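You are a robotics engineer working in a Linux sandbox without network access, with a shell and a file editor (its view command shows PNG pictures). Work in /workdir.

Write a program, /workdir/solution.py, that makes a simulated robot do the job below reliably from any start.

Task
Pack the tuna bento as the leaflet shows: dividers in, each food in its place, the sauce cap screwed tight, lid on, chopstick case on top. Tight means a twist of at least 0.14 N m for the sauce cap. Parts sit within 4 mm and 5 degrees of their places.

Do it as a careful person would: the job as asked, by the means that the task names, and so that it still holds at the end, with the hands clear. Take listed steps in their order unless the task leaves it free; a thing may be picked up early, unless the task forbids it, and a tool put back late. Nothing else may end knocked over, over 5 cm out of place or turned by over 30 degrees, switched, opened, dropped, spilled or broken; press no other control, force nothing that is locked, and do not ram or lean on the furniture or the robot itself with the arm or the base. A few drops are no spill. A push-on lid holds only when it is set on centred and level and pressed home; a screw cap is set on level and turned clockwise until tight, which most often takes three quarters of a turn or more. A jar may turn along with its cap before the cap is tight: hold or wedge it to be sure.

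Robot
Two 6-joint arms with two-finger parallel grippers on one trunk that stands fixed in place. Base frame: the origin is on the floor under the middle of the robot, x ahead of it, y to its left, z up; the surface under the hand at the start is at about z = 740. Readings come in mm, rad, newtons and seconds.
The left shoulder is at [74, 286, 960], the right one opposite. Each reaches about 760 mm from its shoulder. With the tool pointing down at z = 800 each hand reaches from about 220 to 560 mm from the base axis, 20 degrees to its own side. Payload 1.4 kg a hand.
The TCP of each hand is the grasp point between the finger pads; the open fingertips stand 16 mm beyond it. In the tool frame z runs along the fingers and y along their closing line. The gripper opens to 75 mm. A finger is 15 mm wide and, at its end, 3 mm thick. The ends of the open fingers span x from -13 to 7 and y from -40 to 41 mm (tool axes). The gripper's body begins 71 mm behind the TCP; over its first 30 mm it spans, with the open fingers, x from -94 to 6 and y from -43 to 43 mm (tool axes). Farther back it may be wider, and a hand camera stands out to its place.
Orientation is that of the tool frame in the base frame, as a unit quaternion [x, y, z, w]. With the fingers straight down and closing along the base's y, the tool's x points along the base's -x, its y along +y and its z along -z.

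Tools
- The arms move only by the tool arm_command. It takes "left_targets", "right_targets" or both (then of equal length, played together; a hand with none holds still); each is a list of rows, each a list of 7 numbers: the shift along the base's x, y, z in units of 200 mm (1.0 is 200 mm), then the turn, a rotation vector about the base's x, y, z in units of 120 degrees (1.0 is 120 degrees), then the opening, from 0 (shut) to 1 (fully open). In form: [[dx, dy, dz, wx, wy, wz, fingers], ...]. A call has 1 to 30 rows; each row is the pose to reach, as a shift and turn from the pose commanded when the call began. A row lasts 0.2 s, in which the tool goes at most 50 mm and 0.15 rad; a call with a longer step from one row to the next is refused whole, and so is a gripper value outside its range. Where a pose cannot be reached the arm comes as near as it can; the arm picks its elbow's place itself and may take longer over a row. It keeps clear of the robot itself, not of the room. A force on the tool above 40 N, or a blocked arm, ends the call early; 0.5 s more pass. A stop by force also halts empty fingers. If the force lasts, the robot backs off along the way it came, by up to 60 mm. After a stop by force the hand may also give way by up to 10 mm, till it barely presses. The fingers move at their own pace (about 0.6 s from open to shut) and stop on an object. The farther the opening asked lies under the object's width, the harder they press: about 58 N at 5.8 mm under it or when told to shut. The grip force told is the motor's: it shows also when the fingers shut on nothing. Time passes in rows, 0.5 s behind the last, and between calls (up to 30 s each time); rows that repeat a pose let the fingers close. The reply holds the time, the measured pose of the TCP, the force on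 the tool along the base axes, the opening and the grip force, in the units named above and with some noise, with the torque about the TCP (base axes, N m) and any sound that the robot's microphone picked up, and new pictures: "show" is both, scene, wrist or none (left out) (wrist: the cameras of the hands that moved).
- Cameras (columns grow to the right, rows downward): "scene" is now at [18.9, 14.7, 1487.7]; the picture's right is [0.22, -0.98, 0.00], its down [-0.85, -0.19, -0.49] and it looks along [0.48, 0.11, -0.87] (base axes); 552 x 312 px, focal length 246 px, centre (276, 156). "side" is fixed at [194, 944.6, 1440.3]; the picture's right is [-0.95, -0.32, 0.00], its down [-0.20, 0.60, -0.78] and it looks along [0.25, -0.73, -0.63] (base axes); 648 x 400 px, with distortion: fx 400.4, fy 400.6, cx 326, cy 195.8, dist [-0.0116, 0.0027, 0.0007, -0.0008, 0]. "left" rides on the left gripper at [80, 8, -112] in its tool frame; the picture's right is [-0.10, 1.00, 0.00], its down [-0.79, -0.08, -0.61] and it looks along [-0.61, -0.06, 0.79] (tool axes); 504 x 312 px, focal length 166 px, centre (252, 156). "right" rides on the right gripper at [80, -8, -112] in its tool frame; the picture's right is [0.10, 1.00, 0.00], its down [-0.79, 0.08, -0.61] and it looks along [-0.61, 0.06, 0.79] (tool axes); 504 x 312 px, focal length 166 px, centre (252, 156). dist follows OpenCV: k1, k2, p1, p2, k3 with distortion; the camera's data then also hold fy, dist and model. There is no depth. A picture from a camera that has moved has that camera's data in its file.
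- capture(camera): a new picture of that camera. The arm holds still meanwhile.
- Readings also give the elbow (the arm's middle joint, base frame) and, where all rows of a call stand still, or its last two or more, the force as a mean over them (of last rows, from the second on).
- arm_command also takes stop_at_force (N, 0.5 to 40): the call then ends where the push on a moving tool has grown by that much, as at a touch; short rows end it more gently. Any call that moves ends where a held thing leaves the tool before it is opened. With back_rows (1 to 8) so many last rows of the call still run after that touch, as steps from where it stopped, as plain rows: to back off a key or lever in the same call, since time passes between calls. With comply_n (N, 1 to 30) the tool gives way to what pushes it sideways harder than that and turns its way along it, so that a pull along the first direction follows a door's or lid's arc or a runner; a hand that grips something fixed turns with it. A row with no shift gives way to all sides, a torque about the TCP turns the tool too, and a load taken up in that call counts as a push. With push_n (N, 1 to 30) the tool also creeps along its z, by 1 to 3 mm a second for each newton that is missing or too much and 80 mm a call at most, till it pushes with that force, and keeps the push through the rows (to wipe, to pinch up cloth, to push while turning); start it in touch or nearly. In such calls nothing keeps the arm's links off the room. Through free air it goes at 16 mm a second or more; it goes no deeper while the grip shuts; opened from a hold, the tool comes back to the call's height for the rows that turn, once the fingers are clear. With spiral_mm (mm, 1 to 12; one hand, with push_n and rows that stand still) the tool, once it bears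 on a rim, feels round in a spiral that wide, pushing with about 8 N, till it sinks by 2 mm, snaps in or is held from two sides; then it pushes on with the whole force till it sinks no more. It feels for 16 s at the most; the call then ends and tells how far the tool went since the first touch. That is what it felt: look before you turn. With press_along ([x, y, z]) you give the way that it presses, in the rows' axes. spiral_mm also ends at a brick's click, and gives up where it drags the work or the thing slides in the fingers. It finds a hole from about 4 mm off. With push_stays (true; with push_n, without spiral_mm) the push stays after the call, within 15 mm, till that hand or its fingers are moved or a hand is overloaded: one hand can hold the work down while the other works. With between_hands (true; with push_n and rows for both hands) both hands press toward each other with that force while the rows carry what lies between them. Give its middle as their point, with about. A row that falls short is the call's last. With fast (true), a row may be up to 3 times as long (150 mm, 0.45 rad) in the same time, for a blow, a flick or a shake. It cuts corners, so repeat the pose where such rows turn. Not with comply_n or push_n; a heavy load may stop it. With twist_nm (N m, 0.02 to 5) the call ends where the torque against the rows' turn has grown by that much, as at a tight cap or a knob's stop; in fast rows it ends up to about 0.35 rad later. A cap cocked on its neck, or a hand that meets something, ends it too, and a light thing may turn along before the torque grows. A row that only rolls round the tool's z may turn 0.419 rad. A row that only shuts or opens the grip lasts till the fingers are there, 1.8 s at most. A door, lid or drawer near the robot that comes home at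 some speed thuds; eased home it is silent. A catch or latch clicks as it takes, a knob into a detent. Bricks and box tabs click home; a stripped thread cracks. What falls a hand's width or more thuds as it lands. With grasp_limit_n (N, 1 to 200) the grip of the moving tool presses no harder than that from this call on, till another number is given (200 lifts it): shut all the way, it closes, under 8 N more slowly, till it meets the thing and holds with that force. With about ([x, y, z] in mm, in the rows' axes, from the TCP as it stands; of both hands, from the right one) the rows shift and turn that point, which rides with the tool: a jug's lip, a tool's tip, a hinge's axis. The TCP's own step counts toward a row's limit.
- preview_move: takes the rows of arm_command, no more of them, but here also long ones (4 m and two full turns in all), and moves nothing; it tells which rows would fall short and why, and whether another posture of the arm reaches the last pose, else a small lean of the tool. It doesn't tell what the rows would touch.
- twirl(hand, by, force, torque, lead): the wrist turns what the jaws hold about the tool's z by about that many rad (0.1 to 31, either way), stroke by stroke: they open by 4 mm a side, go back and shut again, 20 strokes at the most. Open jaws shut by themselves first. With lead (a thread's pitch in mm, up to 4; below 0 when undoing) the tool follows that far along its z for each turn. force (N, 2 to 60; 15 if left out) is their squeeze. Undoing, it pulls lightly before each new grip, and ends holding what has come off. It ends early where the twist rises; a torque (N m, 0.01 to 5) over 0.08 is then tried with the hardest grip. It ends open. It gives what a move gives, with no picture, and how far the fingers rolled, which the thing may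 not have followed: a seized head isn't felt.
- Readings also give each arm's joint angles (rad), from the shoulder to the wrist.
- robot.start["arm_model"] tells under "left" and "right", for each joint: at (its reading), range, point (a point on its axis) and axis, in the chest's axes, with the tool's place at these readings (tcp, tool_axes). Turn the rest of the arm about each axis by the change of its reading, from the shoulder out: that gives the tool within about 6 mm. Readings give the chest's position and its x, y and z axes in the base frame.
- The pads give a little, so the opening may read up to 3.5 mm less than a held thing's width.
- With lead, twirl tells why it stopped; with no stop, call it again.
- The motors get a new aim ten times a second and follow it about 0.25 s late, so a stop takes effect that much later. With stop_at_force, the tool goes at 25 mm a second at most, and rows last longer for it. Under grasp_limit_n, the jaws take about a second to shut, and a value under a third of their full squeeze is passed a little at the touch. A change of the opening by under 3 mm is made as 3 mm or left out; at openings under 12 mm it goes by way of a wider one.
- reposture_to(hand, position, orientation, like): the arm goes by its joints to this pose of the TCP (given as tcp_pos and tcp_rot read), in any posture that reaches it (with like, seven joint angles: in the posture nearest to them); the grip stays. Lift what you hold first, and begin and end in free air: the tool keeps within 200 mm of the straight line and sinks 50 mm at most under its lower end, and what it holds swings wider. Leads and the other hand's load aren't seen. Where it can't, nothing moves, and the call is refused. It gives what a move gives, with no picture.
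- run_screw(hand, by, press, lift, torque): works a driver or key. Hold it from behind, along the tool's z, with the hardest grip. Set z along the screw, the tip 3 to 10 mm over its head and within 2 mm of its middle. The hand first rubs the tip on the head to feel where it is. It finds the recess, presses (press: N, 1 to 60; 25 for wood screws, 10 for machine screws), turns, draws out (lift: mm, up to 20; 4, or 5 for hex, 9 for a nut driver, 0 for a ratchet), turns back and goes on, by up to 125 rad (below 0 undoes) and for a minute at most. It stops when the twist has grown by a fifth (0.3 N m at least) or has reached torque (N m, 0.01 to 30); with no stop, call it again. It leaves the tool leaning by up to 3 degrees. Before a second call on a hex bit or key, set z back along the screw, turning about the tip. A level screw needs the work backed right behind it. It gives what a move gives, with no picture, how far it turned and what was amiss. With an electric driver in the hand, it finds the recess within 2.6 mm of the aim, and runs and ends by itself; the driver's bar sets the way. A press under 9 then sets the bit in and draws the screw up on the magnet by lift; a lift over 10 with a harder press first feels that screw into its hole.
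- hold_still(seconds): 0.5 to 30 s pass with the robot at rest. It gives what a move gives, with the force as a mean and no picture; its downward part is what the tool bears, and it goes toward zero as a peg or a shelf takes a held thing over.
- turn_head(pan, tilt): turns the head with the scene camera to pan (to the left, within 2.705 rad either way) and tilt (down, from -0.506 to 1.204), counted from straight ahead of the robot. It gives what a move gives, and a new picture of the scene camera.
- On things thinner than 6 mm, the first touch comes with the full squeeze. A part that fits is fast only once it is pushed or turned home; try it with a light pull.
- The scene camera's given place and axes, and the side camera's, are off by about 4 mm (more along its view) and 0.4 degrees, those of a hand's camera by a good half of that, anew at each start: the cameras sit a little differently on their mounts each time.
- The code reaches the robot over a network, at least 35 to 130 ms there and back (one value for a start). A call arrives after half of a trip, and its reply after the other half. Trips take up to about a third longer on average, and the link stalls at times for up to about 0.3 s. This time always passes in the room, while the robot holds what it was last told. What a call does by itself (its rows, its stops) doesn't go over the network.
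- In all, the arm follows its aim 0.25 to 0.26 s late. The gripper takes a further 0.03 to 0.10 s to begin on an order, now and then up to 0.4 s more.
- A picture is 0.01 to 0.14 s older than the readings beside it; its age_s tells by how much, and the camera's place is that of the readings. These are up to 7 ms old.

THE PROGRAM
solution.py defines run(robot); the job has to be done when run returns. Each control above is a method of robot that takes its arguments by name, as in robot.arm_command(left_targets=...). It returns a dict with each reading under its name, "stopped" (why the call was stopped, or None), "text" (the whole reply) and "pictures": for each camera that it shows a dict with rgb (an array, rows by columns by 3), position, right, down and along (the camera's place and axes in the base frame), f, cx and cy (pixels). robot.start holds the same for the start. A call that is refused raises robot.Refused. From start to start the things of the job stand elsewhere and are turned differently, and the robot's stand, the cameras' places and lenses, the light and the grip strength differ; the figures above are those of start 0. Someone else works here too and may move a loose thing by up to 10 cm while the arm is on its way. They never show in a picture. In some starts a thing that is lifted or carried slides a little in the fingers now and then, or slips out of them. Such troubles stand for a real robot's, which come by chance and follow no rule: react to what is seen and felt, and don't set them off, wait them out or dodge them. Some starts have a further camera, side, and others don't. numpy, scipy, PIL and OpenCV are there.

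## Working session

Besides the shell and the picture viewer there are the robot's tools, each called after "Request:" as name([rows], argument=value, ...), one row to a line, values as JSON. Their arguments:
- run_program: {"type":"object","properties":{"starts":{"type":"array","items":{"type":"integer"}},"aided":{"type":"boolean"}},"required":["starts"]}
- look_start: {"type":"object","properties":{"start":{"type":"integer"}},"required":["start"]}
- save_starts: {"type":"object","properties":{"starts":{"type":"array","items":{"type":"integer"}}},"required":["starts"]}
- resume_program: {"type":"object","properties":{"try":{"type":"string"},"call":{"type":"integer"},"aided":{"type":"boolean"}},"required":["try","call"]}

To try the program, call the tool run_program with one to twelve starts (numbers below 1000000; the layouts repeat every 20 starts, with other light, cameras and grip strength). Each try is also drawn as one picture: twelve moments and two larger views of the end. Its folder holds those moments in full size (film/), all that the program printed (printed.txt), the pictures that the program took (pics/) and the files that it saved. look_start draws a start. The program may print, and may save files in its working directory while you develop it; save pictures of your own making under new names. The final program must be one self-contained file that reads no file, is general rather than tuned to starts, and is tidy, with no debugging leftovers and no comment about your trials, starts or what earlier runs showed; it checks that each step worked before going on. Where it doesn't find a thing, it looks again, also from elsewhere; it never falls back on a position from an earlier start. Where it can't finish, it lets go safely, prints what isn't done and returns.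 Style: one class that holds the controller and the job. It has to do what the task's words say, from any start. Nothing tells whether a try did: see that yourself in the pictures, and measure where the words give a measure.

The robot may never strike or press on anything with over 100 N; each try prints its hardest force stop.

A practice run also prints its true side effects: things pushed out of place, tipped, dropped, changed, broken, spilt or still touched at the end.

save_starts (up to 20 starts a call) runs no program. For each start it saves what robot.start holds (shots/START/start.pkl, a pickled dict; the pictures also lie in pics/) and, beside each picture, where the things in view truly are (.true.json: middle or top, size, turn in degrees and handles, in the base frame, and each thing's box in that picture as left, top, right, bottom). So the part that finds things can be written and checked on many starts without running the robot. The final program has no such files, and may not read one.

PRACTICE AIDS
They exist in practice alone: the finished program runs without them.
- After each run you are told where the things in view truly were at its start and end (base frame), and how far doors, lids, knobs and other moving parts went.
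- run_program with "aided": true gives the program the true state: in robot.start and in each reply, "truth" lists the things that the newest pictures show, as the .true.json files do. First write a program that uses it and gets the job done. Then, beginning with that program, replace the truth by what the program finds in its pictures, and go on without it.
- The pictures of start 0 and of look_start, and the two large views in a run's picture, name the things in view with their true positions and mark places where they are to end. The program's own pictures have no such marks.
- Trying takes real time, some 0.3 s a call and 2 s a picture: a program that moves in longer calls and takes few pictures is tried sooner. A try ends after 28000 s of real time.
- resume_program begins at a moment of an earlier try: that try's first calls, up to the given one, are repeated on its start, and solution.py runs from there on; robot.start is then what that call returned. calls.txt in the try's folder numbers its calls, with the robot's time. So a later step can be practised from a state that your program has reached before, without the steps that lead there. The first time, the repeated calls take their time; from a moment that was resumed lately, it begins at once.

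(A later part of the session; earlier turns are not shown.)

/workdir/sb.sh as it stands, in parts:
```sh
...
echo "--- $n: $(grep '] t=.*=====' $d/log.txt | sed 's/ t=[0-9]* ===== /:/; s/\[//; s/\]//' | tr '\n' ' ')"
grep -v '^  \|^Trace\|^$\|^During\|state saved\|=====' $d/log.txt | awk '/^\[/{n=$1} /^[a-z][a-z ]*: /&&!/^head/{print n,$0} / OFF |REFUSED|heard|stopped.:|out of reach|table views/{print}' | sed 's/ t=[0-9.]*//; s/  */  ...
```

Request:
run_program(starts=[1,7,9,6,13,15,17,18], aided=true)

```text
start 1: the program ran to its end; ended at 1632 s after 663 calls; force stops 0; side effects: bento cap is still touched; picture: runs/034_start1/film.png
truly, at the start (base frame, mm): bento box middle [482.0, 255.0, 777.0], turned 80.0 degrees; long divider middle [343.0, 170.0, 767.0], turned -90.0 degrees; bento lid middle [364.0, 567.0, 761.0], turned -178.0 degrees; short divider middle [305.0, 170.0, 767.0], turned -90.0 degrees; short divider middle [267.0, 170.0, 767.0], turned -90.0 degrees; rice ball middle [608.0, -26.0, 754.0], turned 62.0 degrees; omelette slice middle [510.0, -155.0, 761.0], turned -90.0 degrees; cucumber roll middle [329.0, -116.0, 762.0], turned -41.0 degrees; rice ball middle [589.0, -168.0, 754.0], turned 172.0 degrees; omelette slice middle [396.0, -182.0, 761.0], turned -70.0 degrees; cucumber roll middle [460.0, -284.0, 757.0], turned 36.0 degrees; seared tuna slice middle [306.0, -287.0, 753.0], turned 54.0 degrees; seared tuna slice middle [430.0, -115.0, 758.0], turned -90.0 degrees; seared tuna slice middle [456.0, -175.0, 758.0], turned -3.0 degrees; bean cup middle [322.0, -199.0, 763.0], turned -81.0 degrees; ginger cup middle [280.0, -23.0, 763.0], turned -59.0 degrees
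truly, at the end (base frame, mm): bento box middle [460.0, 306.0, 777.0], turned 90.0 degrees; long divider middle [344.0, 170.0, 767.0], turned -90.0 degrees; bento lid middle [365.0, 567.0, 761.0], turned -178.0 degrees; short divider middle [306.0, 170.0, 767.0], turned -90.0 degrees; short divider middle [268.0, 170.0, 767.0], turned -90.0 degrees; rice ball middle [608.0, -26.0, 754.0], turned 62.0 degrees; omelette slice middle [510.0, -155.0, 761.0], turned -90.0 degrees; cucumber roll middle [329.0, -116.0, 762.0], turned -41.0 degrees; rice ball middle [589.0, -168.0, 754.0], turned 172.0 degrees; omelette slice middle [396.0, -182.0, 761.0], turned -70.0 degrees; cucumber roll middle [453.0, -337.0, 752.0], turned 94.0 degrees; seared tuna slice middle [304.0, -291.0, 752.0], turned 56.0 degrees; seared tuna slice middle [430.0, -115.0, 758.0], turned -90.0 degrees; seared tuna slice middle [456.0, -175.0, 758.0], turned -3.0 degrees; bean cup middle [322.0, -199.0, 763.0], turned -81.0 degrees; ginger cup middle [280.0, -23.0, 763.0], turned -59.0 degrees
[('h', 0, 1), ('d', 0, 1), ('h', 3, 1), ('d', 3, 1), ('h', 1.5, 1), ('d', 1.5, 1), ('h', 3, 1), ('d', 3, 0), ('h', 4.5, 1), ('d', 4.5, 1), ('h', 2, 1), ('d', 2, 1)]
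[663] t=1632 done pot  real 2181 cpu 64

start 7: the program ran to its end; ended at 1776 s after 812 calls; force stops 0; side effects: bento cap is still touched; picture: runs/034_start7/film.png
truly, at the start (base frame, mm): bento box middle [541.0, 205.0, 777.0], turned 71.0 degrees; long divider middle [386.0, 221.0, 767.0], turned -89.0 degrees; bento lid middle [442.0, 655.0, 761.0], turned -97.0 degrees; short divider middle [348.0, 221.0, 767.0], turned -89.0 degrees; short divider middle [310.0, 220.0, 767.0], turned -89.0 degrees; rice ball middle [538.0, -6.0, 764.0], turned 19.0 degrees; omelette slice middle [490.0, -179.0, 761.0], turned -167.0 degrees; cucumber roll middle [328.0, -101.0, 762.0], turned 112.0 degrees; rice ball middle [644.0, 12.0, 755.0], turned -162.0 degrees; omelette slice middle [440.0, -184.0, 761.0], turned 24.0 degrees; cucumber roll middle [294.0, -26.0, 762.0], turned 102.0 degrees; seared tuna slice middle [401.0, -62.0, 758.0], turned -88.0 degrees; seared tuna slice middle [469.0, -58.0, 758.0], turned -69.0 degrees; seared tuna slice middle [478.0, -122.0, 758.0], turned -89.0 degrees; bean cup middle [596.0, -231.0, 758.0], turned -122.0 degrees; ginger cup middle [373.0, -214.0, 763.0], turned 157.0 degrees
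truly, at the end (base frame, mm): bento box middle [505.0, 282.0, 777.0], turned 91.0 degrees; long divider middle [386.0, 221.0, 767.0], turned -89.0 degrees; bento lid middle [442.0, 655.0, 761.0], turned -97.0 degrees; short divider middle [348.0, 221.0, 767.0], turned -89.0 degrees; short divider middle [310.0, 220.0, 767.0], turned -89.0 degrees; rice ball middle [465.0, 31.0, 764.0], turned 24.0 degrees; omelette slice middle [491.0, -179.0, 761.0], turned -167.0 degrees; cucumber roll middle [329.0, -101.0, 762.0], turned 112.0 degrees; rice ball middle [644.0, 12.0, 755.0], turned -162.0 degrees; omelette slice middle [441.0, -184.0, 761.0], turned 24.0 degrees; cucumber roll middle [295.0, -26.0, 762.0], turned 101.0 degrees; seared tuna slice middle [401.0, -62.0, 758.0], turned -88.0 degrees; seared tuna slice middle [469.0, -58.0, 758.0], turned -69.0 degrees; seared tuna slice middle [478.0, -122.0, 758.0], turned -89.0 degrees; bean cup middle [596.0, -233.0, 757.0], turned -122.0 degrees; ginger cup middle [373.0, -214.0, 763.0], turned 157.0 degrees
[('h', 0, 1), ('d', 0, 0), ('h', 3, 1), ('d', 3, 0), ('h', 1.5, 1), ('d', 1.5, 1), ('h', 3, 0), ('d', 3, 0), ('h', 4.5, 1), ('d', 4.5, 0), ('h', 2, 0), ('d', 2, 1)]
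[812] t=1776 done pot  real 2330 cpu 70

start 9: the program ran to its end; ended at 1141 s after 522 calls; force stops 0; side effects: bento cap is still touched; picture: runs/034_start9/film.png
truly, at the start (base frame, mm): bento box middle [594.0, 48.0, 777.0], turned 93.0 degrees; long divider middle [443.0, 20.0, 767.0], turned -90.0 degrees; bento lid middle [535.0, 408.0, 761.0], turned 70.0 degrees; short divider middle [405.0, 20.0, 767.0], turned -90.0 degrees; short divider middle [367.0, 20.0, 767.0], turned -90.0 degrees; rice ball middle [703.0, -304.0, 754.0], turned 133.0 degrees; omelette slice middle [610.0, -305.0, 761.0], turned -90.0 degrees; cucumber roll middle [367.0, -351.0, 762.0], turned -24.0 degrees; rice ball middle [558.0, -446.0, 755.0], turned -78.0 degrees; omelette slice middle [610.0, -365.0, 761.0], turned -90.0 degrees; cucumber roll middle [363.0, -148.0, 762.0], turned -31.0 degrees; seared tuna slice middle [439.0, -235.0, 758.0], turned 55.0 degrees; seared tuna slice middle [595.0, -262.0, 758.0], turned -70.0 degrees; seared tuna slice middle [531.0, -348.0, 758.0], turned -28.0 degrees; bean cup middle [657.0, -435.0, 758.0], turned 76.0 degrees; ginger cup middle [364.0, -214.0, 763.0], turned 103.0 degrees
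truly, at the end (base frame, mm): bento box middle [482.0, 304.0, 777.0], turned 91.0 degrees; long divider middle [445.0, 20.0, 767.0], turned -90.0 degrees; bento lid middle [421.0, 601.0, 751.0], turned 90.0 degrees; short divider middle [405.0, 20.0, 767.0], turned -90.0 degrees; short divider middle [367.0, 20.0, 767.0], turned -90.0 degrees; rice ball middle [703.0, -304.0, 754.0], turned 133.0 degrees; omelette slice middle [610.0, -305.0, 761.0], turned -90.0 degrees; cucumber roll middle [367.0, -351.0, 762.0], turned -24.0 degrees; rice ball middle [558.0, -446.0, 755.0], turned -78.0 degrees; omelette slice middle [610.0, -365.0, 761.0], turned -90.0 degrees; cucumber roll middle [363.0, -148.0, 762.0], turned -31.0 degrees; seared tuna slice middle [439.0, -235.0, 758.0], turned 55.0 degrees; seared tuna slice middle [595.0, -262.0, 758.0], turned -70.0 degrees; seared tuna slice middle [531.0, -348.0, 758.0], turned -28.0 degrees; bean cup middle [657.0, -436.0, 758.0], turned 74.0 degrees; ginger cup middle [364.0, -214.0, 763.0], turned 103.0 degrees
[('h', 0, 1), ('d', 0, 1), ('h', 3, 0), ('d', 3, 0), ('h', 1.5, 1), ('d', 1.5, 1)]
[522] t=1141 done pot  real 1512 cpu 73

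start 6: the program ran to its end; ended at 1103 s after 459 calls; force stops 0; side effects: bento cap is still touched; picture: runs/034_start6/film.png
truly, at the start (base frame, mm): bento box middle [565.0, 139.0, 777.0], turned -91.0 degrees; long divider middle [438.0, 140.0, 767.0], turned -91.0 degrees; bento lid middle [603.0, 518.0, 761.0], turned 32.0 degrees; short divider middle [400.0, 140.0, 767.0], turned -91.0 degrees; short divider middle [362.0, 141.0, 767.0], turned -91.0 degrees; rice ball middle [677.0, -285.0, 760.0], turned -68.0 degrees; omelette slice middle [496.0, -279.0, 761.0], turned -54.0 degrees; cucumber roll middle [488.0, -116.0, 762.0], turned -118.0 degrees; rice ball middle [694.0, 53.0, 754.0], turned 68.0 degrees; omelette slice middle [603.0, -273.0, 761.0], turned 148.0 degrees; cucumber roll middle [309.0, -259.0, 755.0], turned 85.0 degrees; seared tuna slice middle [501.0, -53.0, 758.0], turned -125.0 degrees; seared tuna slice middle [614.0, -195.0, 758.0], turned 66.0 degrees; seared tuna slice middle [546.0, -171.0, 758.0], turned -4.0 degrees; bean cup middle [358.0, -192.0, 763.0], turned -67.0 degrees; ginger cup middle [400.0, -262.0, 763.0], turned -169.0 degrees
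truly, at the end (base frame, mm): bento box middle [466.0, 423.0, 777.0], turned -75.0 degrees; long divider middle [439.0, 140.0, 767.0], turned -91.0 degrees; bento lid middle [412.0, 719.0, 751.0], turned 90.0 degrees; short divider middle [401.0, 140.0, 767.0], turned -91.0 degrees; short divider middle [363.0, 141.0, 767.0], turned -91.0 degrees; rice ball middle [679.0, -285.0, 760.0], turned -70.0 degrees; omelette slice middle [497.0, -278.0, 761.0], turned -54.0 degrees; cucumber roll middle [488.0, -115.0, 762.0], turned -118.0 degrees; rice ball middle [694.0, 53.0, 754.0], turned 68.0 degrees; omelette slice middle [603.0, -273.0, 761.0], turned 148.0 degrees; cucumber roll middle [309.0, -259.0, 755.0], turned 85.0 degrees; seared tuna slice middle [501.0, -53.0, 758.0], turned -125.0 degrees; seared tuna slice middle [614.0, -195.0, 758.0], turned 66.0 degrees; seared tuna slice middle [546.0, -171.0, 758.0], turned -4.0 degrees; bean cup middle [358.0, -192.0, 763.0], turned -67.0 degrees; ginger cup middle [400.0, -262.0, 763.0], turned -169.0 degrees
[('h', 0, 1), ('d', 0, 0), ('h', 3, 1), ('d', 3, 1), ('h', 1.5, 1), ('d', 1.5, 1)]
[459] t=1103 done pot  real 1590 cpu 61

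start 13: the program ran to its end; ended at 802 s after 374 calls; force stops 1, the hardest at 46 N; side effects: bento cap is still touched; picture: runs/034_start13/film.png
truly, at the start (base frame, mm): bento box middle [506.0, 69.0, 775.0], turned -13.0 degrees; long divider middle [343.0, 20.0, 767.0], turned -90.0 degrees; bento lid middle [418.0, 441.0, 761.0], turned -178.0 degrees; short divider middle [305.0, 20.0, 767.0], turned -90.0 degrees; short divider middle [267.0, 20.0, 767.0], turned -90.0 degrees; rice ball middle [596.0, -368.0, 755.0], turned 5.0 degrees; omelette slice middle [486.0, -332.0, 761.0], turned 89.0 degrees; cucumber roll middle [440.0, -143.0, 762.0], turned -164.0 degrees; rice ball middle [602.0, -179.0, 754.0], turned -77.0 degrees; omelette slice middle [517.0, -395.0, 761.0], turned -95.0 degrees; cucumber roll middle [357.0, -343.0, 762.0], turned 163.0 degrees; seared tuna slice middle [369.0, -142.0, 758.0], turned 101.0 degrees; seared tuna slice middle [430.0, -265.0, 758.0], turned -90.0 degrees; seared tuna slice middle [430.0, -325.0, 758.0], turned -90.0 degrees; bean cup middle [287.0, -280.0, 763.0], turned 65.0 degrees; ginger cup middle [427.0, -433.0, 758.0], turned 48.0 degrees
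truly, at the end (base frame, mm): bento box middle [461.0, 276.0, 777.0], turned 91.0 degrees; long divider middle [343.0, 20.0, 767.0], turned -90.0 degrees; bento lid middle [325.0, 602.0, 751.0], turned -90.0 degrees; short divider middle [305.0, 20.0, 767.0], turned -90.0 degrees; short divider middle [267.0, 20.0, 767.0], turned -90.0 degrees; rice ball middle [596.0, -368.0, 755.0], turned 5.0 degrees; omelette slice middle [486.0, -332.0, 761.0], turned 89.0 degrees; cucumber roll middle [440.0, -143.0, 762.0], turned -164.0 degrees; rice ball middle [602.0, -179.0, 754.0], turned -77.0 degrees; omelette slice middle [517.0, -395.0, 761.0], turned -95.0 degrees; cucumber roll middle [357.0, -343.0, 762.0], turned 163.0 degrees; seared tuna slice middle [369.0, -142.0, 758.0], turned 101.0 degrees; seared tuna slice middle [430.0, -265.0, 758.0], turned -90.0 degrees; seared tuna slice middle [430.0, -325.0, 758.0], turned -90.0 degrees; bean cup middle [287.0, -280.0, 763.0], turned 65.0 degrees; ginger cup middle [427.0, -434.0, 758.0], turned 47.0 degrees
[374] t=802 done pot RuntimeError: the left hand was stopped on its way real 1071 cpu 52

start 15: the program ran to its end; ended at 1555 s after 653 calls; force stops 0; side effects: bento cap is still touched; picture: runs/034_start15/film.png
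truly, at the start (base frame, mm): bento box middle [570.0, 170.0, 777.0], turned -90.0 degrees; long divider middle [443.0, 170.0, 767.0], turned -90.0 degrees; bento lid middle [532.0, 579.0, 761.0], turned -32.0 degrees; short divider middle [405.0, 170.0, 767.0], turned -90.0 degrees; short divider middle [367.0, 170.0, 767.0], turned -90.0 degrees; rice ball middle [710.0, 12.0, 754.0], turned -135.0 degrees; omelette slice middle [593.0, -149.0, 761.0], turned -170.0 degrees; cucumber roll middle [649.0, -283.0, 757.0], turned -47.0 degrees; rice ball middle [648.0, -96.0, 764.0], turned -79.0 degrees; omelette slice middle [646.0, -177.0, 761.0], turned -81.0 degrees; cucumber roll middle [370.0, -213.0, 762.0], turned -108.0 degrees; seared tuna slice middle [452.0, -145.0, 758.0], turned 156.0 degrees; seared tuna slice middle [530.0, -115.0, 758.0], turned -90.0 degrees; seared tuna slice middle [555.0, -233.0, 758.0], turned -143.0 degrees; bean cup middle [368.0, -38.0, 763.0], turned -59.0 degrees; ginger cup middle [495.0, -288.0, 757.0], turned 17.0 degrees
truly, at the end (base frame, mm): bento box middle [485.0, 450.0, 777.0], turned -61.0 degrees; long divider middle [444.0, 170.0, 767.0], turned -90.0 degrees; bento lid middle [461.0, 730.0, 751.0], turned 0.0 degrees; short divider middle [406.0, 170.0, 767.0], turned -90.0 degrees; short divider middle [368.0, 170.0, 767.0], turned -90.0 degrees; rice ball middle [710.0, 12.0, 754.0], turned -135.0 degrees; omelette slice middle [593.0, -149.0, 761.0], turned -170.0 degrees; cucumber roll middle [649.0, -285.0, 757.0], turned -45.0 degrees; rice ball middle [648.0, -96.0, 764.0], turned -79.0 degrees; omelette slice middle [646.0, -177.0, 761.0], turned -81.0 degrees; cucumber roll middle [370.0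, -213.0, 762.0], turned -108.0 degrees; seared tuna slice middle [452.0, -145.0, 758.0], turned 156.0 degrees; seared tuna slice middle [530.0, -115.0, 758.0], turned -90.0 degrees; seared tuna slice middle [555.0, -233.0, 758.0], turned -143.0 degrees; bean cup middle [368.0, -38.0, 763.0], turned -59.0 degrees; ginger cup middle [495.0, -287.0, 753.0], turned 16.0 degrees
[('h', 0, 1), ('d', 0, 1), ('h', 3, 1), ('d', 3, 0), ('h', 1.5, 1), ('d', 1.5, 1), ('h', 3, 1), ('d', 3, 1)]
[653] t=1555 done pot  real 2053 cpu 96

start 17: the program ran to its end; ended at 1648 s after 734 calls; force stops 0; side effects: bento cap is still touched; picture: runs/034_start17/film.png
truly, at the start (base frame, mm): bento box middle [566.0, 81.0, 777.0], turned -90.0 degrees; long divider middle [439.0, 81.0, 767.0], turned -90.0 degrees; bento lid middle [506.0, 452.0, 761.0], turned 178.0 degrees; short divider middle [401.0, 81.0, 767.0], turned -90.0 degrees; short divider middle [363.0, 81.0, 767.0], turned -90.0 degrees; rice ball middle [689.0, -221.0, 759.0], turned -92.0 degrees; omelette slice middle [551.0, -248.0, 761.0], turned -99.0 degrees; cucumber roll middle [337.0, -143.0, 762.0], turned 6.0 degrees; rice ball middle [700.0, -76.0, 754.0], turned 15.0 degrees; omelette slice middle [628.0, -291.0, 761.0], turned 112.0 degrees; cucumber roll middle [369.0, -334.0, 762.0], turned 0.0 degrees; seared tuna slice middle [342.0, -36.0, 758.0], turned 52.0 degrees; seared tuna slice middle [621.0, -227.0, 758.0], turned -69.0 degrees; seared tuna slice middle [532.0, -301.0, 758.0], turned 39.0 degrees; bean cup middle [470.0, -160.0, 763.0], turned 10.0 degrees; ginger cup middle [540.0, -358.0, 763.0], turned 2.0 degrees
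truly, at the end (base frame, mm): bento box middle [481.0, 378.0, 777.0], turned -75.0 degrees; long divider middle [440.0, 81.0, 767.0], turned -90.0 degrees; bento lid middle [410.0, 662.0, 751.0], turned -90.0 degrees; short divider middle [402.0, 81.0, 767.0], turned -90.0 degrees; short divider middle [364.0, 81.0, 767.0], turned -90.0 degrees; rice ball middle [691.0, -220.0, 757.0], turned -90.0 degrees; omelette slice middle [551.0, -248.0, 761.0], turned -99.0 degrees; cucumber roll middle [337.0, -143.0, 762.0], turned 5.0 degrees; rice ball middle [700.0, -76.0, 754.0], turned 15.0 degrees; omelette slice middle [628.0, -291.0, 761.0], turned 112.0 degrees; cucumber roll middle [369.0, -334.0, 762.0], turned 0.0 degrees; seared tuna slice middle [343.0, -36.0, 758.0], turned 52.0 degrees; seared tuna slice middle [621.0, -227.0, 758.0], turned -70.0 degrees; seared tuna slice middle [532.0, -301.0, 758.0], turned 39.0 degrees; bean cup middle [470.0, -160.0, 763.0], turned 10.0 degrees; ginger cup middle [540.0, -358.0, 763.0], turned 2.0 degrees
[('h', 0, 1), ('d', 0, 1), ('h', 3, 0), ('d', 3, 1), ('h', 1.5, 1), ('d', 1.5, 1), ('h', 3, 0), ('d', 3, 1), ('h', 4.5, 1), ('d', 4.5, 1), ('h', 2, 1), ('d', 2, 1)]
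[734] t=1648 done pot  real 2328 cpu 80

start 18: the program ran to its end; ended at 523 s after 219 calls; force stops 0; side effects: bento cap is still touched; picture: runs/034_start18/film.png
truly, at the start (base frame, mm): bento box middle [520.0, 170.0, 777.0], turned -90.0 degrees; long divider middle [393.0, 170.0, 767.0], turned -90.0 degrees; bento lid middle [409.0, 579.0, 761.0], turned 156.0 degrees; short divider middle [355.0, 170.0, 767.0], turned -90.0 degrees; short divider middle [317.0, 170.0, 767.0], turned -90.0 degrees; rice ball middle [573.0, 2.0, 764.0], turned -81.0 degrees; omelette slice middle [546.0, -183.0, 761.0], turned -102.0 degrees; cucumber roll middle [272.0, -12.0, 756.0], turned 95.0 degrees; rice ball middle [655.0, -200.0, 754.0], turned -99.0 degrees; omelette slice middle [553.0, -252.0, 761.0], turned -62.0 degrees; cucumber roll middle [339.0, -28.0, 762.0], turned -96.0 degrees; seared tuna slice middle [306.0, -221.0, 758.0], turned -98.0 degrees; seared tuna slice middle [481.0, -244.0, 758.0], turned -53.0 degrees; seared tuna slice middle [480.0, -175.0, 758.0], turned -90.0 degrees; bean cup middle [389.0, -222.0, 763.0], turned -98.0 degrees; ginger cup middle [484.0, -82.0, 763.0], turned 134.0 degrees
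truly, at the end (base frame, mm): bento box middle [509.0, 305.0, 777.0], turned -90.0 degrees; long divider middle [393.0, 170.0, 767.0], turned -90.0 degrees; bento lid middle [409.0, 579.0, 761.0], turned 156.0 degrees; short divider middle [355.0, 170.0, 767.0], turned -90.0 degrees; short divider middle [317.0, 170.0, 767.0], turned -90.0 degrees; rice ball middle [573.0, 2.0, 764.0], turned -81.0 degrees; omelette slice middle [546.0, -183.0, 761.0], turned -102.0 degrees; cucumber roll middle [274.0, -12.0, 752.0], turned 95.0 degrees; rice ball middle [655.0, -200.0, 754.0], turned -99.0 degrees; omelette slice middle [553.0, -252.0, 761.0], turned -62.0 degrees; cucumber roll middle [339.0, -28.0, 762.0], turned -96.0 degrees; seared tuna slice middle [306.0, -221.0, 758.0], turned -98.0 degrees; seared tuna slice middle [481.0, -244.0, 758.0], turned -53.0 degrees; seared tuna slice middle [480.0, -175.0, 758.0], turned -90.0 degrees; bean cup middle [389.0, -222.0, 763.0], turned -98.0 degrees; ginger cup middle [484.0, -82.0, 763.0], turned 134.0 degrees
[('h', 0, 1)]
[219] t=523 done pot  real 630 cpu 39
```

```bash
cd /workdir && for n in 1 7 9 6; do echo "--- $n"; sed -n '/===== cap/,$p' runs/034_start$n/log.txt | grep -v '^  \|^Trace\|^$\|^During\|state saved' | sed 's/ t=[0-9.]*//; s/  */ /g' | cut -c1-170 | grep -v "SEES POT True" | head -50; done
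```

```text
--- 1
[205] ===== cap
[205] PICK cap left [449.2 -37.6 754.9] tilt 0 tool tilt 0 askew 0 open 59/39 cost 0.6/0.6 -> [488.9 395. 793.5] yaw -88 tilt 0
[219] grasp miss [ 0.9 0.3 -1.2 0.5 -0.2 -0. ] width 38.1 force 43.4
[237] TURN cap 40 [ 0.4 -7.6 -0.5] [-1.1 -8.9 -2.2] F12 [ 1.4 5.3 -0.3] F-1
[240] see pot box FAILED -0.02 0.25
[240] see pot box FAILED 0.53 0.51
[240] SEES POT False [ 80.5 -38.5 -2.9] 0.53 0.51
[240] RESULT hook 0 tool xy [0. 0.] caught grip tilt 0.4 [-2.1 0.1 14. ]
[247] TURN cap 40 [-0.9 -2.4 42.5] [ 1.2 0.1 -0.9] F12 [-1.5 -3.4 4.9] F-2
[249] undone in 1
[262] TURN cap 40 [-0.2 1.1 4.2] [-0.6 -3.3 -3.1] F11 [-0.1 -1.4 -1.7] F-3
[265] see pot box FAILED -0.71 0.23
[265] see pot box FAILED -0.69 0.25
[265] SEES POT False [ 78.5 -39.9 -3. ] -0.69 0.25
[265] RESULT direct 0 tool xy [0. 0.] caught grip tilt 0.2 [-2.2 0.1 13.9]
[272] TURN cap 40 [-1.3 -1.8 40.8] [-0. 0.4 -4.3] F12 [-0.6 -2.6 -1.8] F-3
[274] see pot box FAILED -0.69 0.14
[274] see pot box FAILED -0.52 0.11
[274] SEES POT False [ 81. -43. -3.] -0.52 0.11
[281] TURN cap 40 [-1.2 -1.2 40.6] [-0.4 1.9 -3.8] F12 [-0.9 -2.8 2.6] F-2
[283] undone in 2
[298] TURN cap 40 [ 2.5 -5.8 -1.6] [ 1. -7.1 -3.5] F13 [ 0. -1.2 0.3] F-3
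[301] see pot box FAILED -0.72 0.25
[301] see pot box FAILED -0.69 0.33
[301] SEES POT False [ 79.1 -44.8 -3. ] -0.69 0.33
[301] RESULT hook 3 tool xy [ 1.1 -2.8] caught grip tilt 0.2 [-2.1 0.1 13.8]
[308] TURN cap 40 [-2.1 0.7 37.1] [-0.6 2.6 -4.6] F12 [-0.4 0.5 -1.8] F-3
[310] see pot box FAILED -0.69 0.23
[310] see pot box FAILED -0.25 0.23
[310] SEES POT False [ 81. -43. -3.] -0.25 0.23
[317] TURN cap 40 [-0.8 0.2 38.4] [ 0.8 1.3 -4.1] F11 [-0.8 -0.8 -0.5] F-3
[319] undone in 2
[341] TURN cap 40 [-0.1 0.5 5.4] [-0.7 -2.7 -1.5] F14 [-1.7 -0.7 -2.6] F-3
[344] see pot box FAILED -0.71 0.24
[344] see pot box FAILED -0.69 0.25
[344] SEES POT False [ 79.5 -42.7 -3. ] -0.69 0.25
[344] RESULT direct 3 tool xy [ 2.6 -1.5] caught grip tilt 0.3 [-2.1 0.1 13.8]
[351] TURN cap 40 [-1.2 4.7 35.1] [ 1.2 1.4 -4.8] F11 [-0.5 0. -2.1] F-3
[353] see pot box FAILED -0.69 0.21
[353] see pot box FAILED -0.63 0.20
[353] SEES POT False [ 81. -43. -3.] -0.63 0.20
[360] TURN cap 40 [-0.9 3.3 38.7] [ 1.9 1.1 -4.1] F10 [-1.6 -0.8 0.3] F-2
[362] undone in 2
[378] TURN cap 40 [ 2.7 -7.6 -1.6] [ 1.3 -8.7 -3.4] F12 [ 0.4 1.2 -1.7] F-3
[381] see pot box FAILED -0.71 0.19
[381] see pot box FAILED -0.68 0.21
[381] SEES POT False [ 79. -43.2 -3. ] -0.68 0.21
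[381] RESULT hook 1.5 tool xy [0.5 1.4] caught grip tilt 0.2 [-1.8 0.1 13. ]
[388] TURN cap 40 [-1.4 2.4 36.9] [-1.2 0.8 -3.8] F11 [-1.4 -1.8 0.1] F-3
[390] see pot box FAILED -0.69 0.20
--- 7
[153] ===== cap
[153] PICK cap left [324.5 56.1 755. ] tilt 0 tool tilt 0 askew 0 open 59/39 cost 0.4/0.5 -> [543.7 362.2 793.6] yaw -104 tilt 0
[165] grasp miss [-0.5 0. -0. 0.2 -0.3 0.2] width 38.0 force 44.8
[183] TURN cap 26 [ 0.6 -4.1 -2.7] [-0.7 -4.7 -4.8] F12 [-5. -0.4 -2. ] F-3
[186] see pot box FAILED -0.69 0.18
[186] see pot box FAILED -0.67 0.19
[186] SEES POT False [ 84.6 -44.2 -3. ] -0.67 0.19
[186] RESULT hook 0 tool xy [0. 0.] caught grip tilt 0.8 [-2.9 0.1 15.5]
[193] TURN cap 28 [-1.7 -2.7 39.3] [-1.8 0.2 -5. ] F10 [-0.2 1.3 -2. ] F-3
[195] see pot box FAILED -0.69 0.18
[195] see pot box FAILED -0.20 0.24
[195] SEES POT False [ 81. -43. -3.] -0.20 0.24
[202] TURN cap 28 [-0.3 -4. 39.3] [-1. 0.9 -4.2] F11 [ 1.9 -1. -0.2] F-2
[204] undone in 2
[216] TURN cap 26 [1. 0. 5.5] [ 0.4 -2.2 -1.3] F12 [ 0.8 -0.1 0.4] F-2
[219] RESULT direct 0 tool xy [0. 0.] MISSED [ -2.6 -11.6] grip tilt 0.7 [-3. 0.2 15.6]
[228] PICK pot left [554.7 359.6 774.5] tilt 1 tool tilt 8 askew 0 open 50/36 cost 1.2/1.2 -> [542.4 358.7 774.5] yaw 150 tilt 0
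[238] grasp miss [-1.6 0.2 -2. 0.6 -0.1 -0.2] width 34.2 force 12.1
[250] release [-0.1 -0.4 2.8 -0.1 0.3 -0.5] width 34.2 
[254] SITS pot [ 0.9 -0.3 0. ] yaw 0.0 tilt 0.5 
[254] PICK cap left [304.4 32.9 754.8] tilt 0 tool tilt 0 askew 0 open 59/39 cost 0.5/0.5 -> [542.6 359.5 793.8] yaw 165 tilt 0
[261] grasp miss [ 1.6 -0.2 0.9 0.1 -0. 0.2] width 38.0 force 42.8
[278] TURN cap 27 [ 2.5 -4.8 -1.6] [ 0.8 -5.6 -2.9] F12 [-3.7 0. -2.8] F-3
[281] see pot box FAILED -0.69 0.16
[281] see pot box FAILED -0.67 0.19
[281] SEES POT False [ 82.4 -42. -3. ] -0.67 0.19
[281] RESULT hook 3 tool xy [-0. 3.] caught grip tilt 0.5 [-2.4 0. 13.9]
[288] TURN cap 23 [ 1. -1.8 39.7] [ 0.8 2.9 -3.8] F10 [-1.2 0.1 -1.2] F-3
[290] see pot box FAILED -0.69 0.15
[290] see pot box FAILED -0.48 0.15
[290] SEES POT False [ 81. -43. -3.] -0.48 0.15
[297] TURN cap 23 [ 0.6 -0.6 38.7] [ 0.7 1. -3.3] F12 [-2.1 -2.3 -1.3] F-2
[299] see pot box FAILED -0.69 0.19
[299] see pot box FAILED -0.52 0.19
[299] SEES POT False [ 81. -43. -3.] -0.52 0.19
[306] TURN cap 23 [ 0.3 -2. 38.9] [ 0.1 1. -2.7] F11 [-0.6 -1.8 -1. ] F-3
[308] undone in 3
[325] TURN cap 27 [ 0.4 -0.6 4.4] [ 0.4 -2.8 0.1] F12 [-1.3 -1.3 2.8] F-2
[328] RESULT direct 3 tool xy [-1.4 2.7] MISSED [-15.5 -0.2] grip tilt 0.6 [-1.9 0.2 13.1]
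[336] PICK pot left [542.7 343.4 774.6] tilt 1 tool tilt 1 askew 0 open 50/36 cost 0.4/0.8 -> [542.8 358.6 774.5] yaw 75 tilt 0
ready: the fingers do not get round the pot
[351] setback 1
[354] see case FAILED 0.42 0.76
[357] look for pot [543. 342.6 775.4] 30 from 352 0.55 tilt 0
[357] PICK pot left [540.3 342.2 774.7] tilt 0 tool tilt 0 askew 0 open 56/36 cost 0.1/0.5 -> [542.9 358.6 774.5] yaw 165 tilt 0
[370] grasp miss [ 0.3 -0.5 0.3 0. -0.1 -0.1] width 35.1 force 10.7
[380] release [-0. 0.1 2.8 0. -0.1 -0.1] width 35.1 
[385] SITS pot [ 1.9 -2.9 0. ] yaw 0.0 tilt 0.5 
[385] PICK cap left [298.1 515.2 754.8] tilt 0 tool tilt 0 askew 0 open 59/39 cost 0.5/0.6 -> [545.7 360.4 793.8] yaw 30 tilt 0
[393] grasp miss [ 1.5 0.3 1.9 -0.2 0.2 -0. ] width 37.8 force 42.9
--- 9
[210] ===== cap
[210] PICK cap right [ 336.8 -282.7 752.7] tilt 25 tool tilt 10 askew 0 open 59/39 cost 0.6/4.4 -> [ 402. -105.9 754.8] yaw 85 tilt 0
[222] grasp miss [ 0.3 0.4 -0.4 0.6 -1.3 0.1] width 38.0 force 40.1
[232] PICK cap left [ 403.7 -106.3 754.8] tilt 0 tool tilt 8 askew 0 open 59/39 cost 1.5/2.6 -> [534.7 379.8 793.8] yaw -30 tilt 0
[247] grasp miss [ 0.9 0.1 -0.4 0. 0.9 -0.1] width 38.0 force 40.2
[265] TURN cap 19 [ 2.3 -5.7 -1.4] [ 0.6 -5.8 -2.5] F11 [-0.6 -1.5 -2.3] F-3
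[269] see pot box FAILED -0.75 0.12
[269] see pot box FAILED -0.66 0.12
[269] SEES POT False [ 82. -45. -2.9] -0.66 0.12
[269] RESULT hook 0 tool xy [0. 0.] caught grip tilt 5.6 [-0. 0.2 12.7]
[276] TURN cap 20 [ 0.3 -3. 40. ] [ 0.8 -0.5 -3.5] F9 [-0.6 -1.8 -1.8] F-3
[278] see pot box FAILED -0.76 0.28
[278] see pot box FAILED -0.65 0.24
[278] SEES POT False [ 81. -43. -3.] -0.65 0.24
[285] TURN cap 20 [ 1. -1.8 39.4] [ 1.4 -0.2 -3.1] F11 [ 2.5 -1.1 -0.7] F-3
[287] undone in 2
[301] TURN cap 20 [0.2 0.5 4.8] [-2.7 -4.3 -2.7] F11 [-0.7 -2.1 -2.8] F-3
[304] see pot box FAILED -0.77 0.21
[304] see pot box FAILED -0.69 0.25
[304] SEES POT False [ 83.9 -42.9 -2.9] -0.69 0.25
[304] RESULT direct 0 tool xy [0. 0.] caught grip tilt 5.7 [ 0. 0.2 12.9]
[311] TURN cap 20 [ 0.2 -1.1 39.5] [ 1.3 -1. -3.9] F9 [-0.6 -1.6 -1.6] F-3
[313] see pot box FAILED -0.77 0.24
[313] see pot box FAILED -0.68 0.21
[313] SEES POT False [ 81. -43. -3.] -0.68 0.21
[320] TURN cap 20 [ 0.1 1. 38.9] [ 1.7 -1.1 -3. ] F9 [ 2. -1.2 -1.1] F-3
[322] undone in 2
[340] TURN cap 19 [ 2. -7.6 0.9] [ 0.3 -7.5 -0.7] F12 [ 1.1 -3.4 0.6] F-2
[343] RESULT hook 3 tool xy [ 0.3 -3. ] MISSED [-0.8 -4.5] grip tilt 5.8 [ 0.1 0.2 13. ]
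[356] TURN cap 18 [ 0.7 -0.6 6.6] [ 1. -2.5 -0.7] F14 [ 1. -1.3 2.2] F-3
[359] RESULT direct 3 tool xy [-1.3 2.7] MISSED [-8.4 -7.1] grip tilt 6.1 [-0. 0.3 12.9]
[367] PICK pot left [545. 372.3 774.7] tilt 1 tool tilt 8 askew 0 open 56/36 cost 0.9/0.9 -> [532.8 379.5 774.5] yaw 150 tilt 0
[380] grasp miss [ 0.2 -0.2 1.1 -0.2 -0.4 -0.1] width 33.5 force 9.6
[417] release [ 0.8 1.8 1. 0.8 -0.1 -0.2] width 33.5 
[421] SITS pot [-0.3 2.4 -0. ] yaw 0.0 tilt 0.5 
[421] PICK cap left [515.4 98.5 754.8] tilt 0 tool tilt 0 askew 0 open 59/39 cost 0.5/0.6 -> [530.6 379.2 793.8] yaw 165 tilt 0
[429] grasp miss [ 0.4 0.6 -0.2 -0.3 -0.1 0.1] width 38.0 force 40.1
[449] TURN cap 33 [ 1.8 -7.7 -0.7] [ 0.4 -8.1 -1.9] F12 [ 0.2 -0.7 0.7] F-2
[452] see pot box FAILED -0.71 0.16
[452] see pot box FAILED -0.68 0.16
[452] SEES POT False [ 81.1 -40.3 -3. ] -0.68 0.16
[452] RESULT hook 1.5 tool xy [1.1 1. ] caught grip tilt 0.4 [-1.7 0.2 13.2]
[459] TURN cap 28 [ 2.4 -2.5 39.2] [ 2. -0.5 -3.2] F10 [ 0.4 -0.7 -0.8] F-3
[461] see pot box FAILED -0.70 0.15
[461] see pot box FAILED -0.55 0.18
[461] SEES POT False [ 81. -43. -3.] -0.55 0.18
[468] TURN cap 29 [ 2.3 -2. 40.6] [ 1.3 0.5 -2. ] F12 [ 1.7 -0.6 0.8] F-3
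[470] undone in 2
[483] TURN cap 29 [-0.2 0.4 4.5] [ 0.1 -2.1 0.1] F13 [ 3.2 -0.7 -0.4] F-3
[486] see pot box FAILED -0.72 0.16
--- 6
[182] ===== cap
[182] PICK cap left [390.9 1.2 755. ] tilt 0 tool tilt 0 askew 0 open 59/39 cost 0.4/0.6 -> [507.7 497.1 793.8] yaw -78 tilt 0
[193] grasp miss [ 0.4 -1.6 -1.5 0.2 -0.7 0.3] width 37.9 force 40.2
[213] TURN cap 22 [ 2.1 -8.3 0.2] [ 1.8 -7.7 -0.7] F13 [ 0. 0.7 -1. ] F-3
[218] see pot box FAILED -0.69 0.22
[218] see pot box FAILED -0.60 0.21
[218] SEES POT False [ 83. -41.4 -2.9] -0.60 0.21
[218] RESULT hook 0 tool xy [0. 0.] caught grip tilt 0.3 [-2. 0.1 14.4]
[226] TURN cap 22 [ 1.2 -2.2 40.7] [ 1. 1.1 -2.1] F11 [ 0.2 -1.6 0.1] F-2
[228] see pot box FAILED -0.69 0.16
[228] see pot box FAILED -0.67 0.21
[228] SEES POT False [ 81. -43. -3.] -0.67 0.21
[236] TURN cap 22 [ 1.6 -1.2 39.8] [ 1.6 1.2 -0.5] F10 [ 2.1 -0.3 -0. ] F-3
[238] undone in 2
[250] TURN cap 22 [-0.8 -0.8 6.2] [ 0.5 -1.5 1.5] F11 [ 0.8 -2.8 2.6] F-2
[254] RESULT direct 0 tool xy [0. 0.] MISSED [ 0.7 -2.6] grip tilt 0.4 [-2. 0.2 14.6]
[272] TURN cap 22 [ 1. -5.4 -1.5] [-0.3 -4. -3. ] F12 [-0.6 0.1 -3.2] F-3
[276] see pot box FAILED -0.72 0.18
[276] see pot box FAILED -0.68 0.17
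[276] SEES POT False [ 84. -43.8 -2.9] -0.68 0.17
[276] RESULT hook 3 tool xy [-0.6 2.9] caught grip tilt 1.6 [-2.4 0.2 12.4]
[284] TURN cap 20 [ 0.5 1. 37.5] [ 1.4 1.9 -2.1] F12 [-1.5 -3.3 -1.2] F-2
[286] see pot box FAILED -0.71 0.15
[286] see pot box FAILED -0.69 0.18
[286] SEES POT False [ 81. -43. -3.] -0.69 0.18
[294] TURN cap 20 [-0.6 0.9 37.4] [ 1.2 2.5 -1.7] F11 [-1.8 -1.2 -0.6] F-3
[296] see pot box FAILED -0.70 0.20
[296] see pot box FAILED -0.54 0.21
[296] SEES POT False [ 81. -43. -3.] -0.54 0.21
[304] TURN cap 20 [-0.8 1.4 36.7] [ 0.5 1.8 -1.5] F12 [-0.4 -4.5 -0.2] F-2
[306] see pot box FAILED -0.70 0.23
[306] see pot box FAILED -0.52 0.19
[306] SEES POT False [ 81. -43. -3.] -0.52 0.19
[314] TURN cap 18 [-0. 1.4 36.2] [ 1.4 2.3 -1.3] F11 [-0.5 -3.2 -0.7] F-3
[316] undone in 4
[332] TURN cap 18 [-0.5 0.7 3.9] [ 1.1 -1.5 0.7] F14 [ 1.2 -1.5 -0.6] F-2
[336] see pot box FAILED -0.72 0.20
[336] see pot box FAILED -0.61 0.24
[336] SEES POT False [ 82.1 -43.3 -2.9] -0.61 0.24
[336] RESULT direct 3 tool xy [-2.9 0.7] caught grip tilt 2.2 [-2.5 0.3 12. ]
[344] TURN cap 20 [ 0.4 -1.2 37.8] [ 2. 1. -1.2] F12 [-0.2 -2. 0.4] F-3
[346] undone in 1
[366] TURN cap 20 [ 1.5 -8.7 -0.7] [ 1.3 -8.2 -1.6] F12 [ 1.2 0.6 -1.6] F-3
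[370] see pot box FAILED -0.72 0.18
[370] see pot box FAILED -0.70 0.18
[370] SEES POT False [ 81.8 -41.7 -3. ] -0.70 0.18
[370] RESULT hook 1.5 tool xy [ 1.4 -0.4] caught grip tilt 2.5 [-2.5 0.3 12. ]
[378] TURN cap 19 [ 0.7 -2.9 40.5] [ 1.3 0.7 -2.8] F10 [-0.6 -3.2 -1.5] F-2
[380] see pot box FAILED -0.72 0.13
[380] see pot box FAILED -0.70 0.21
```

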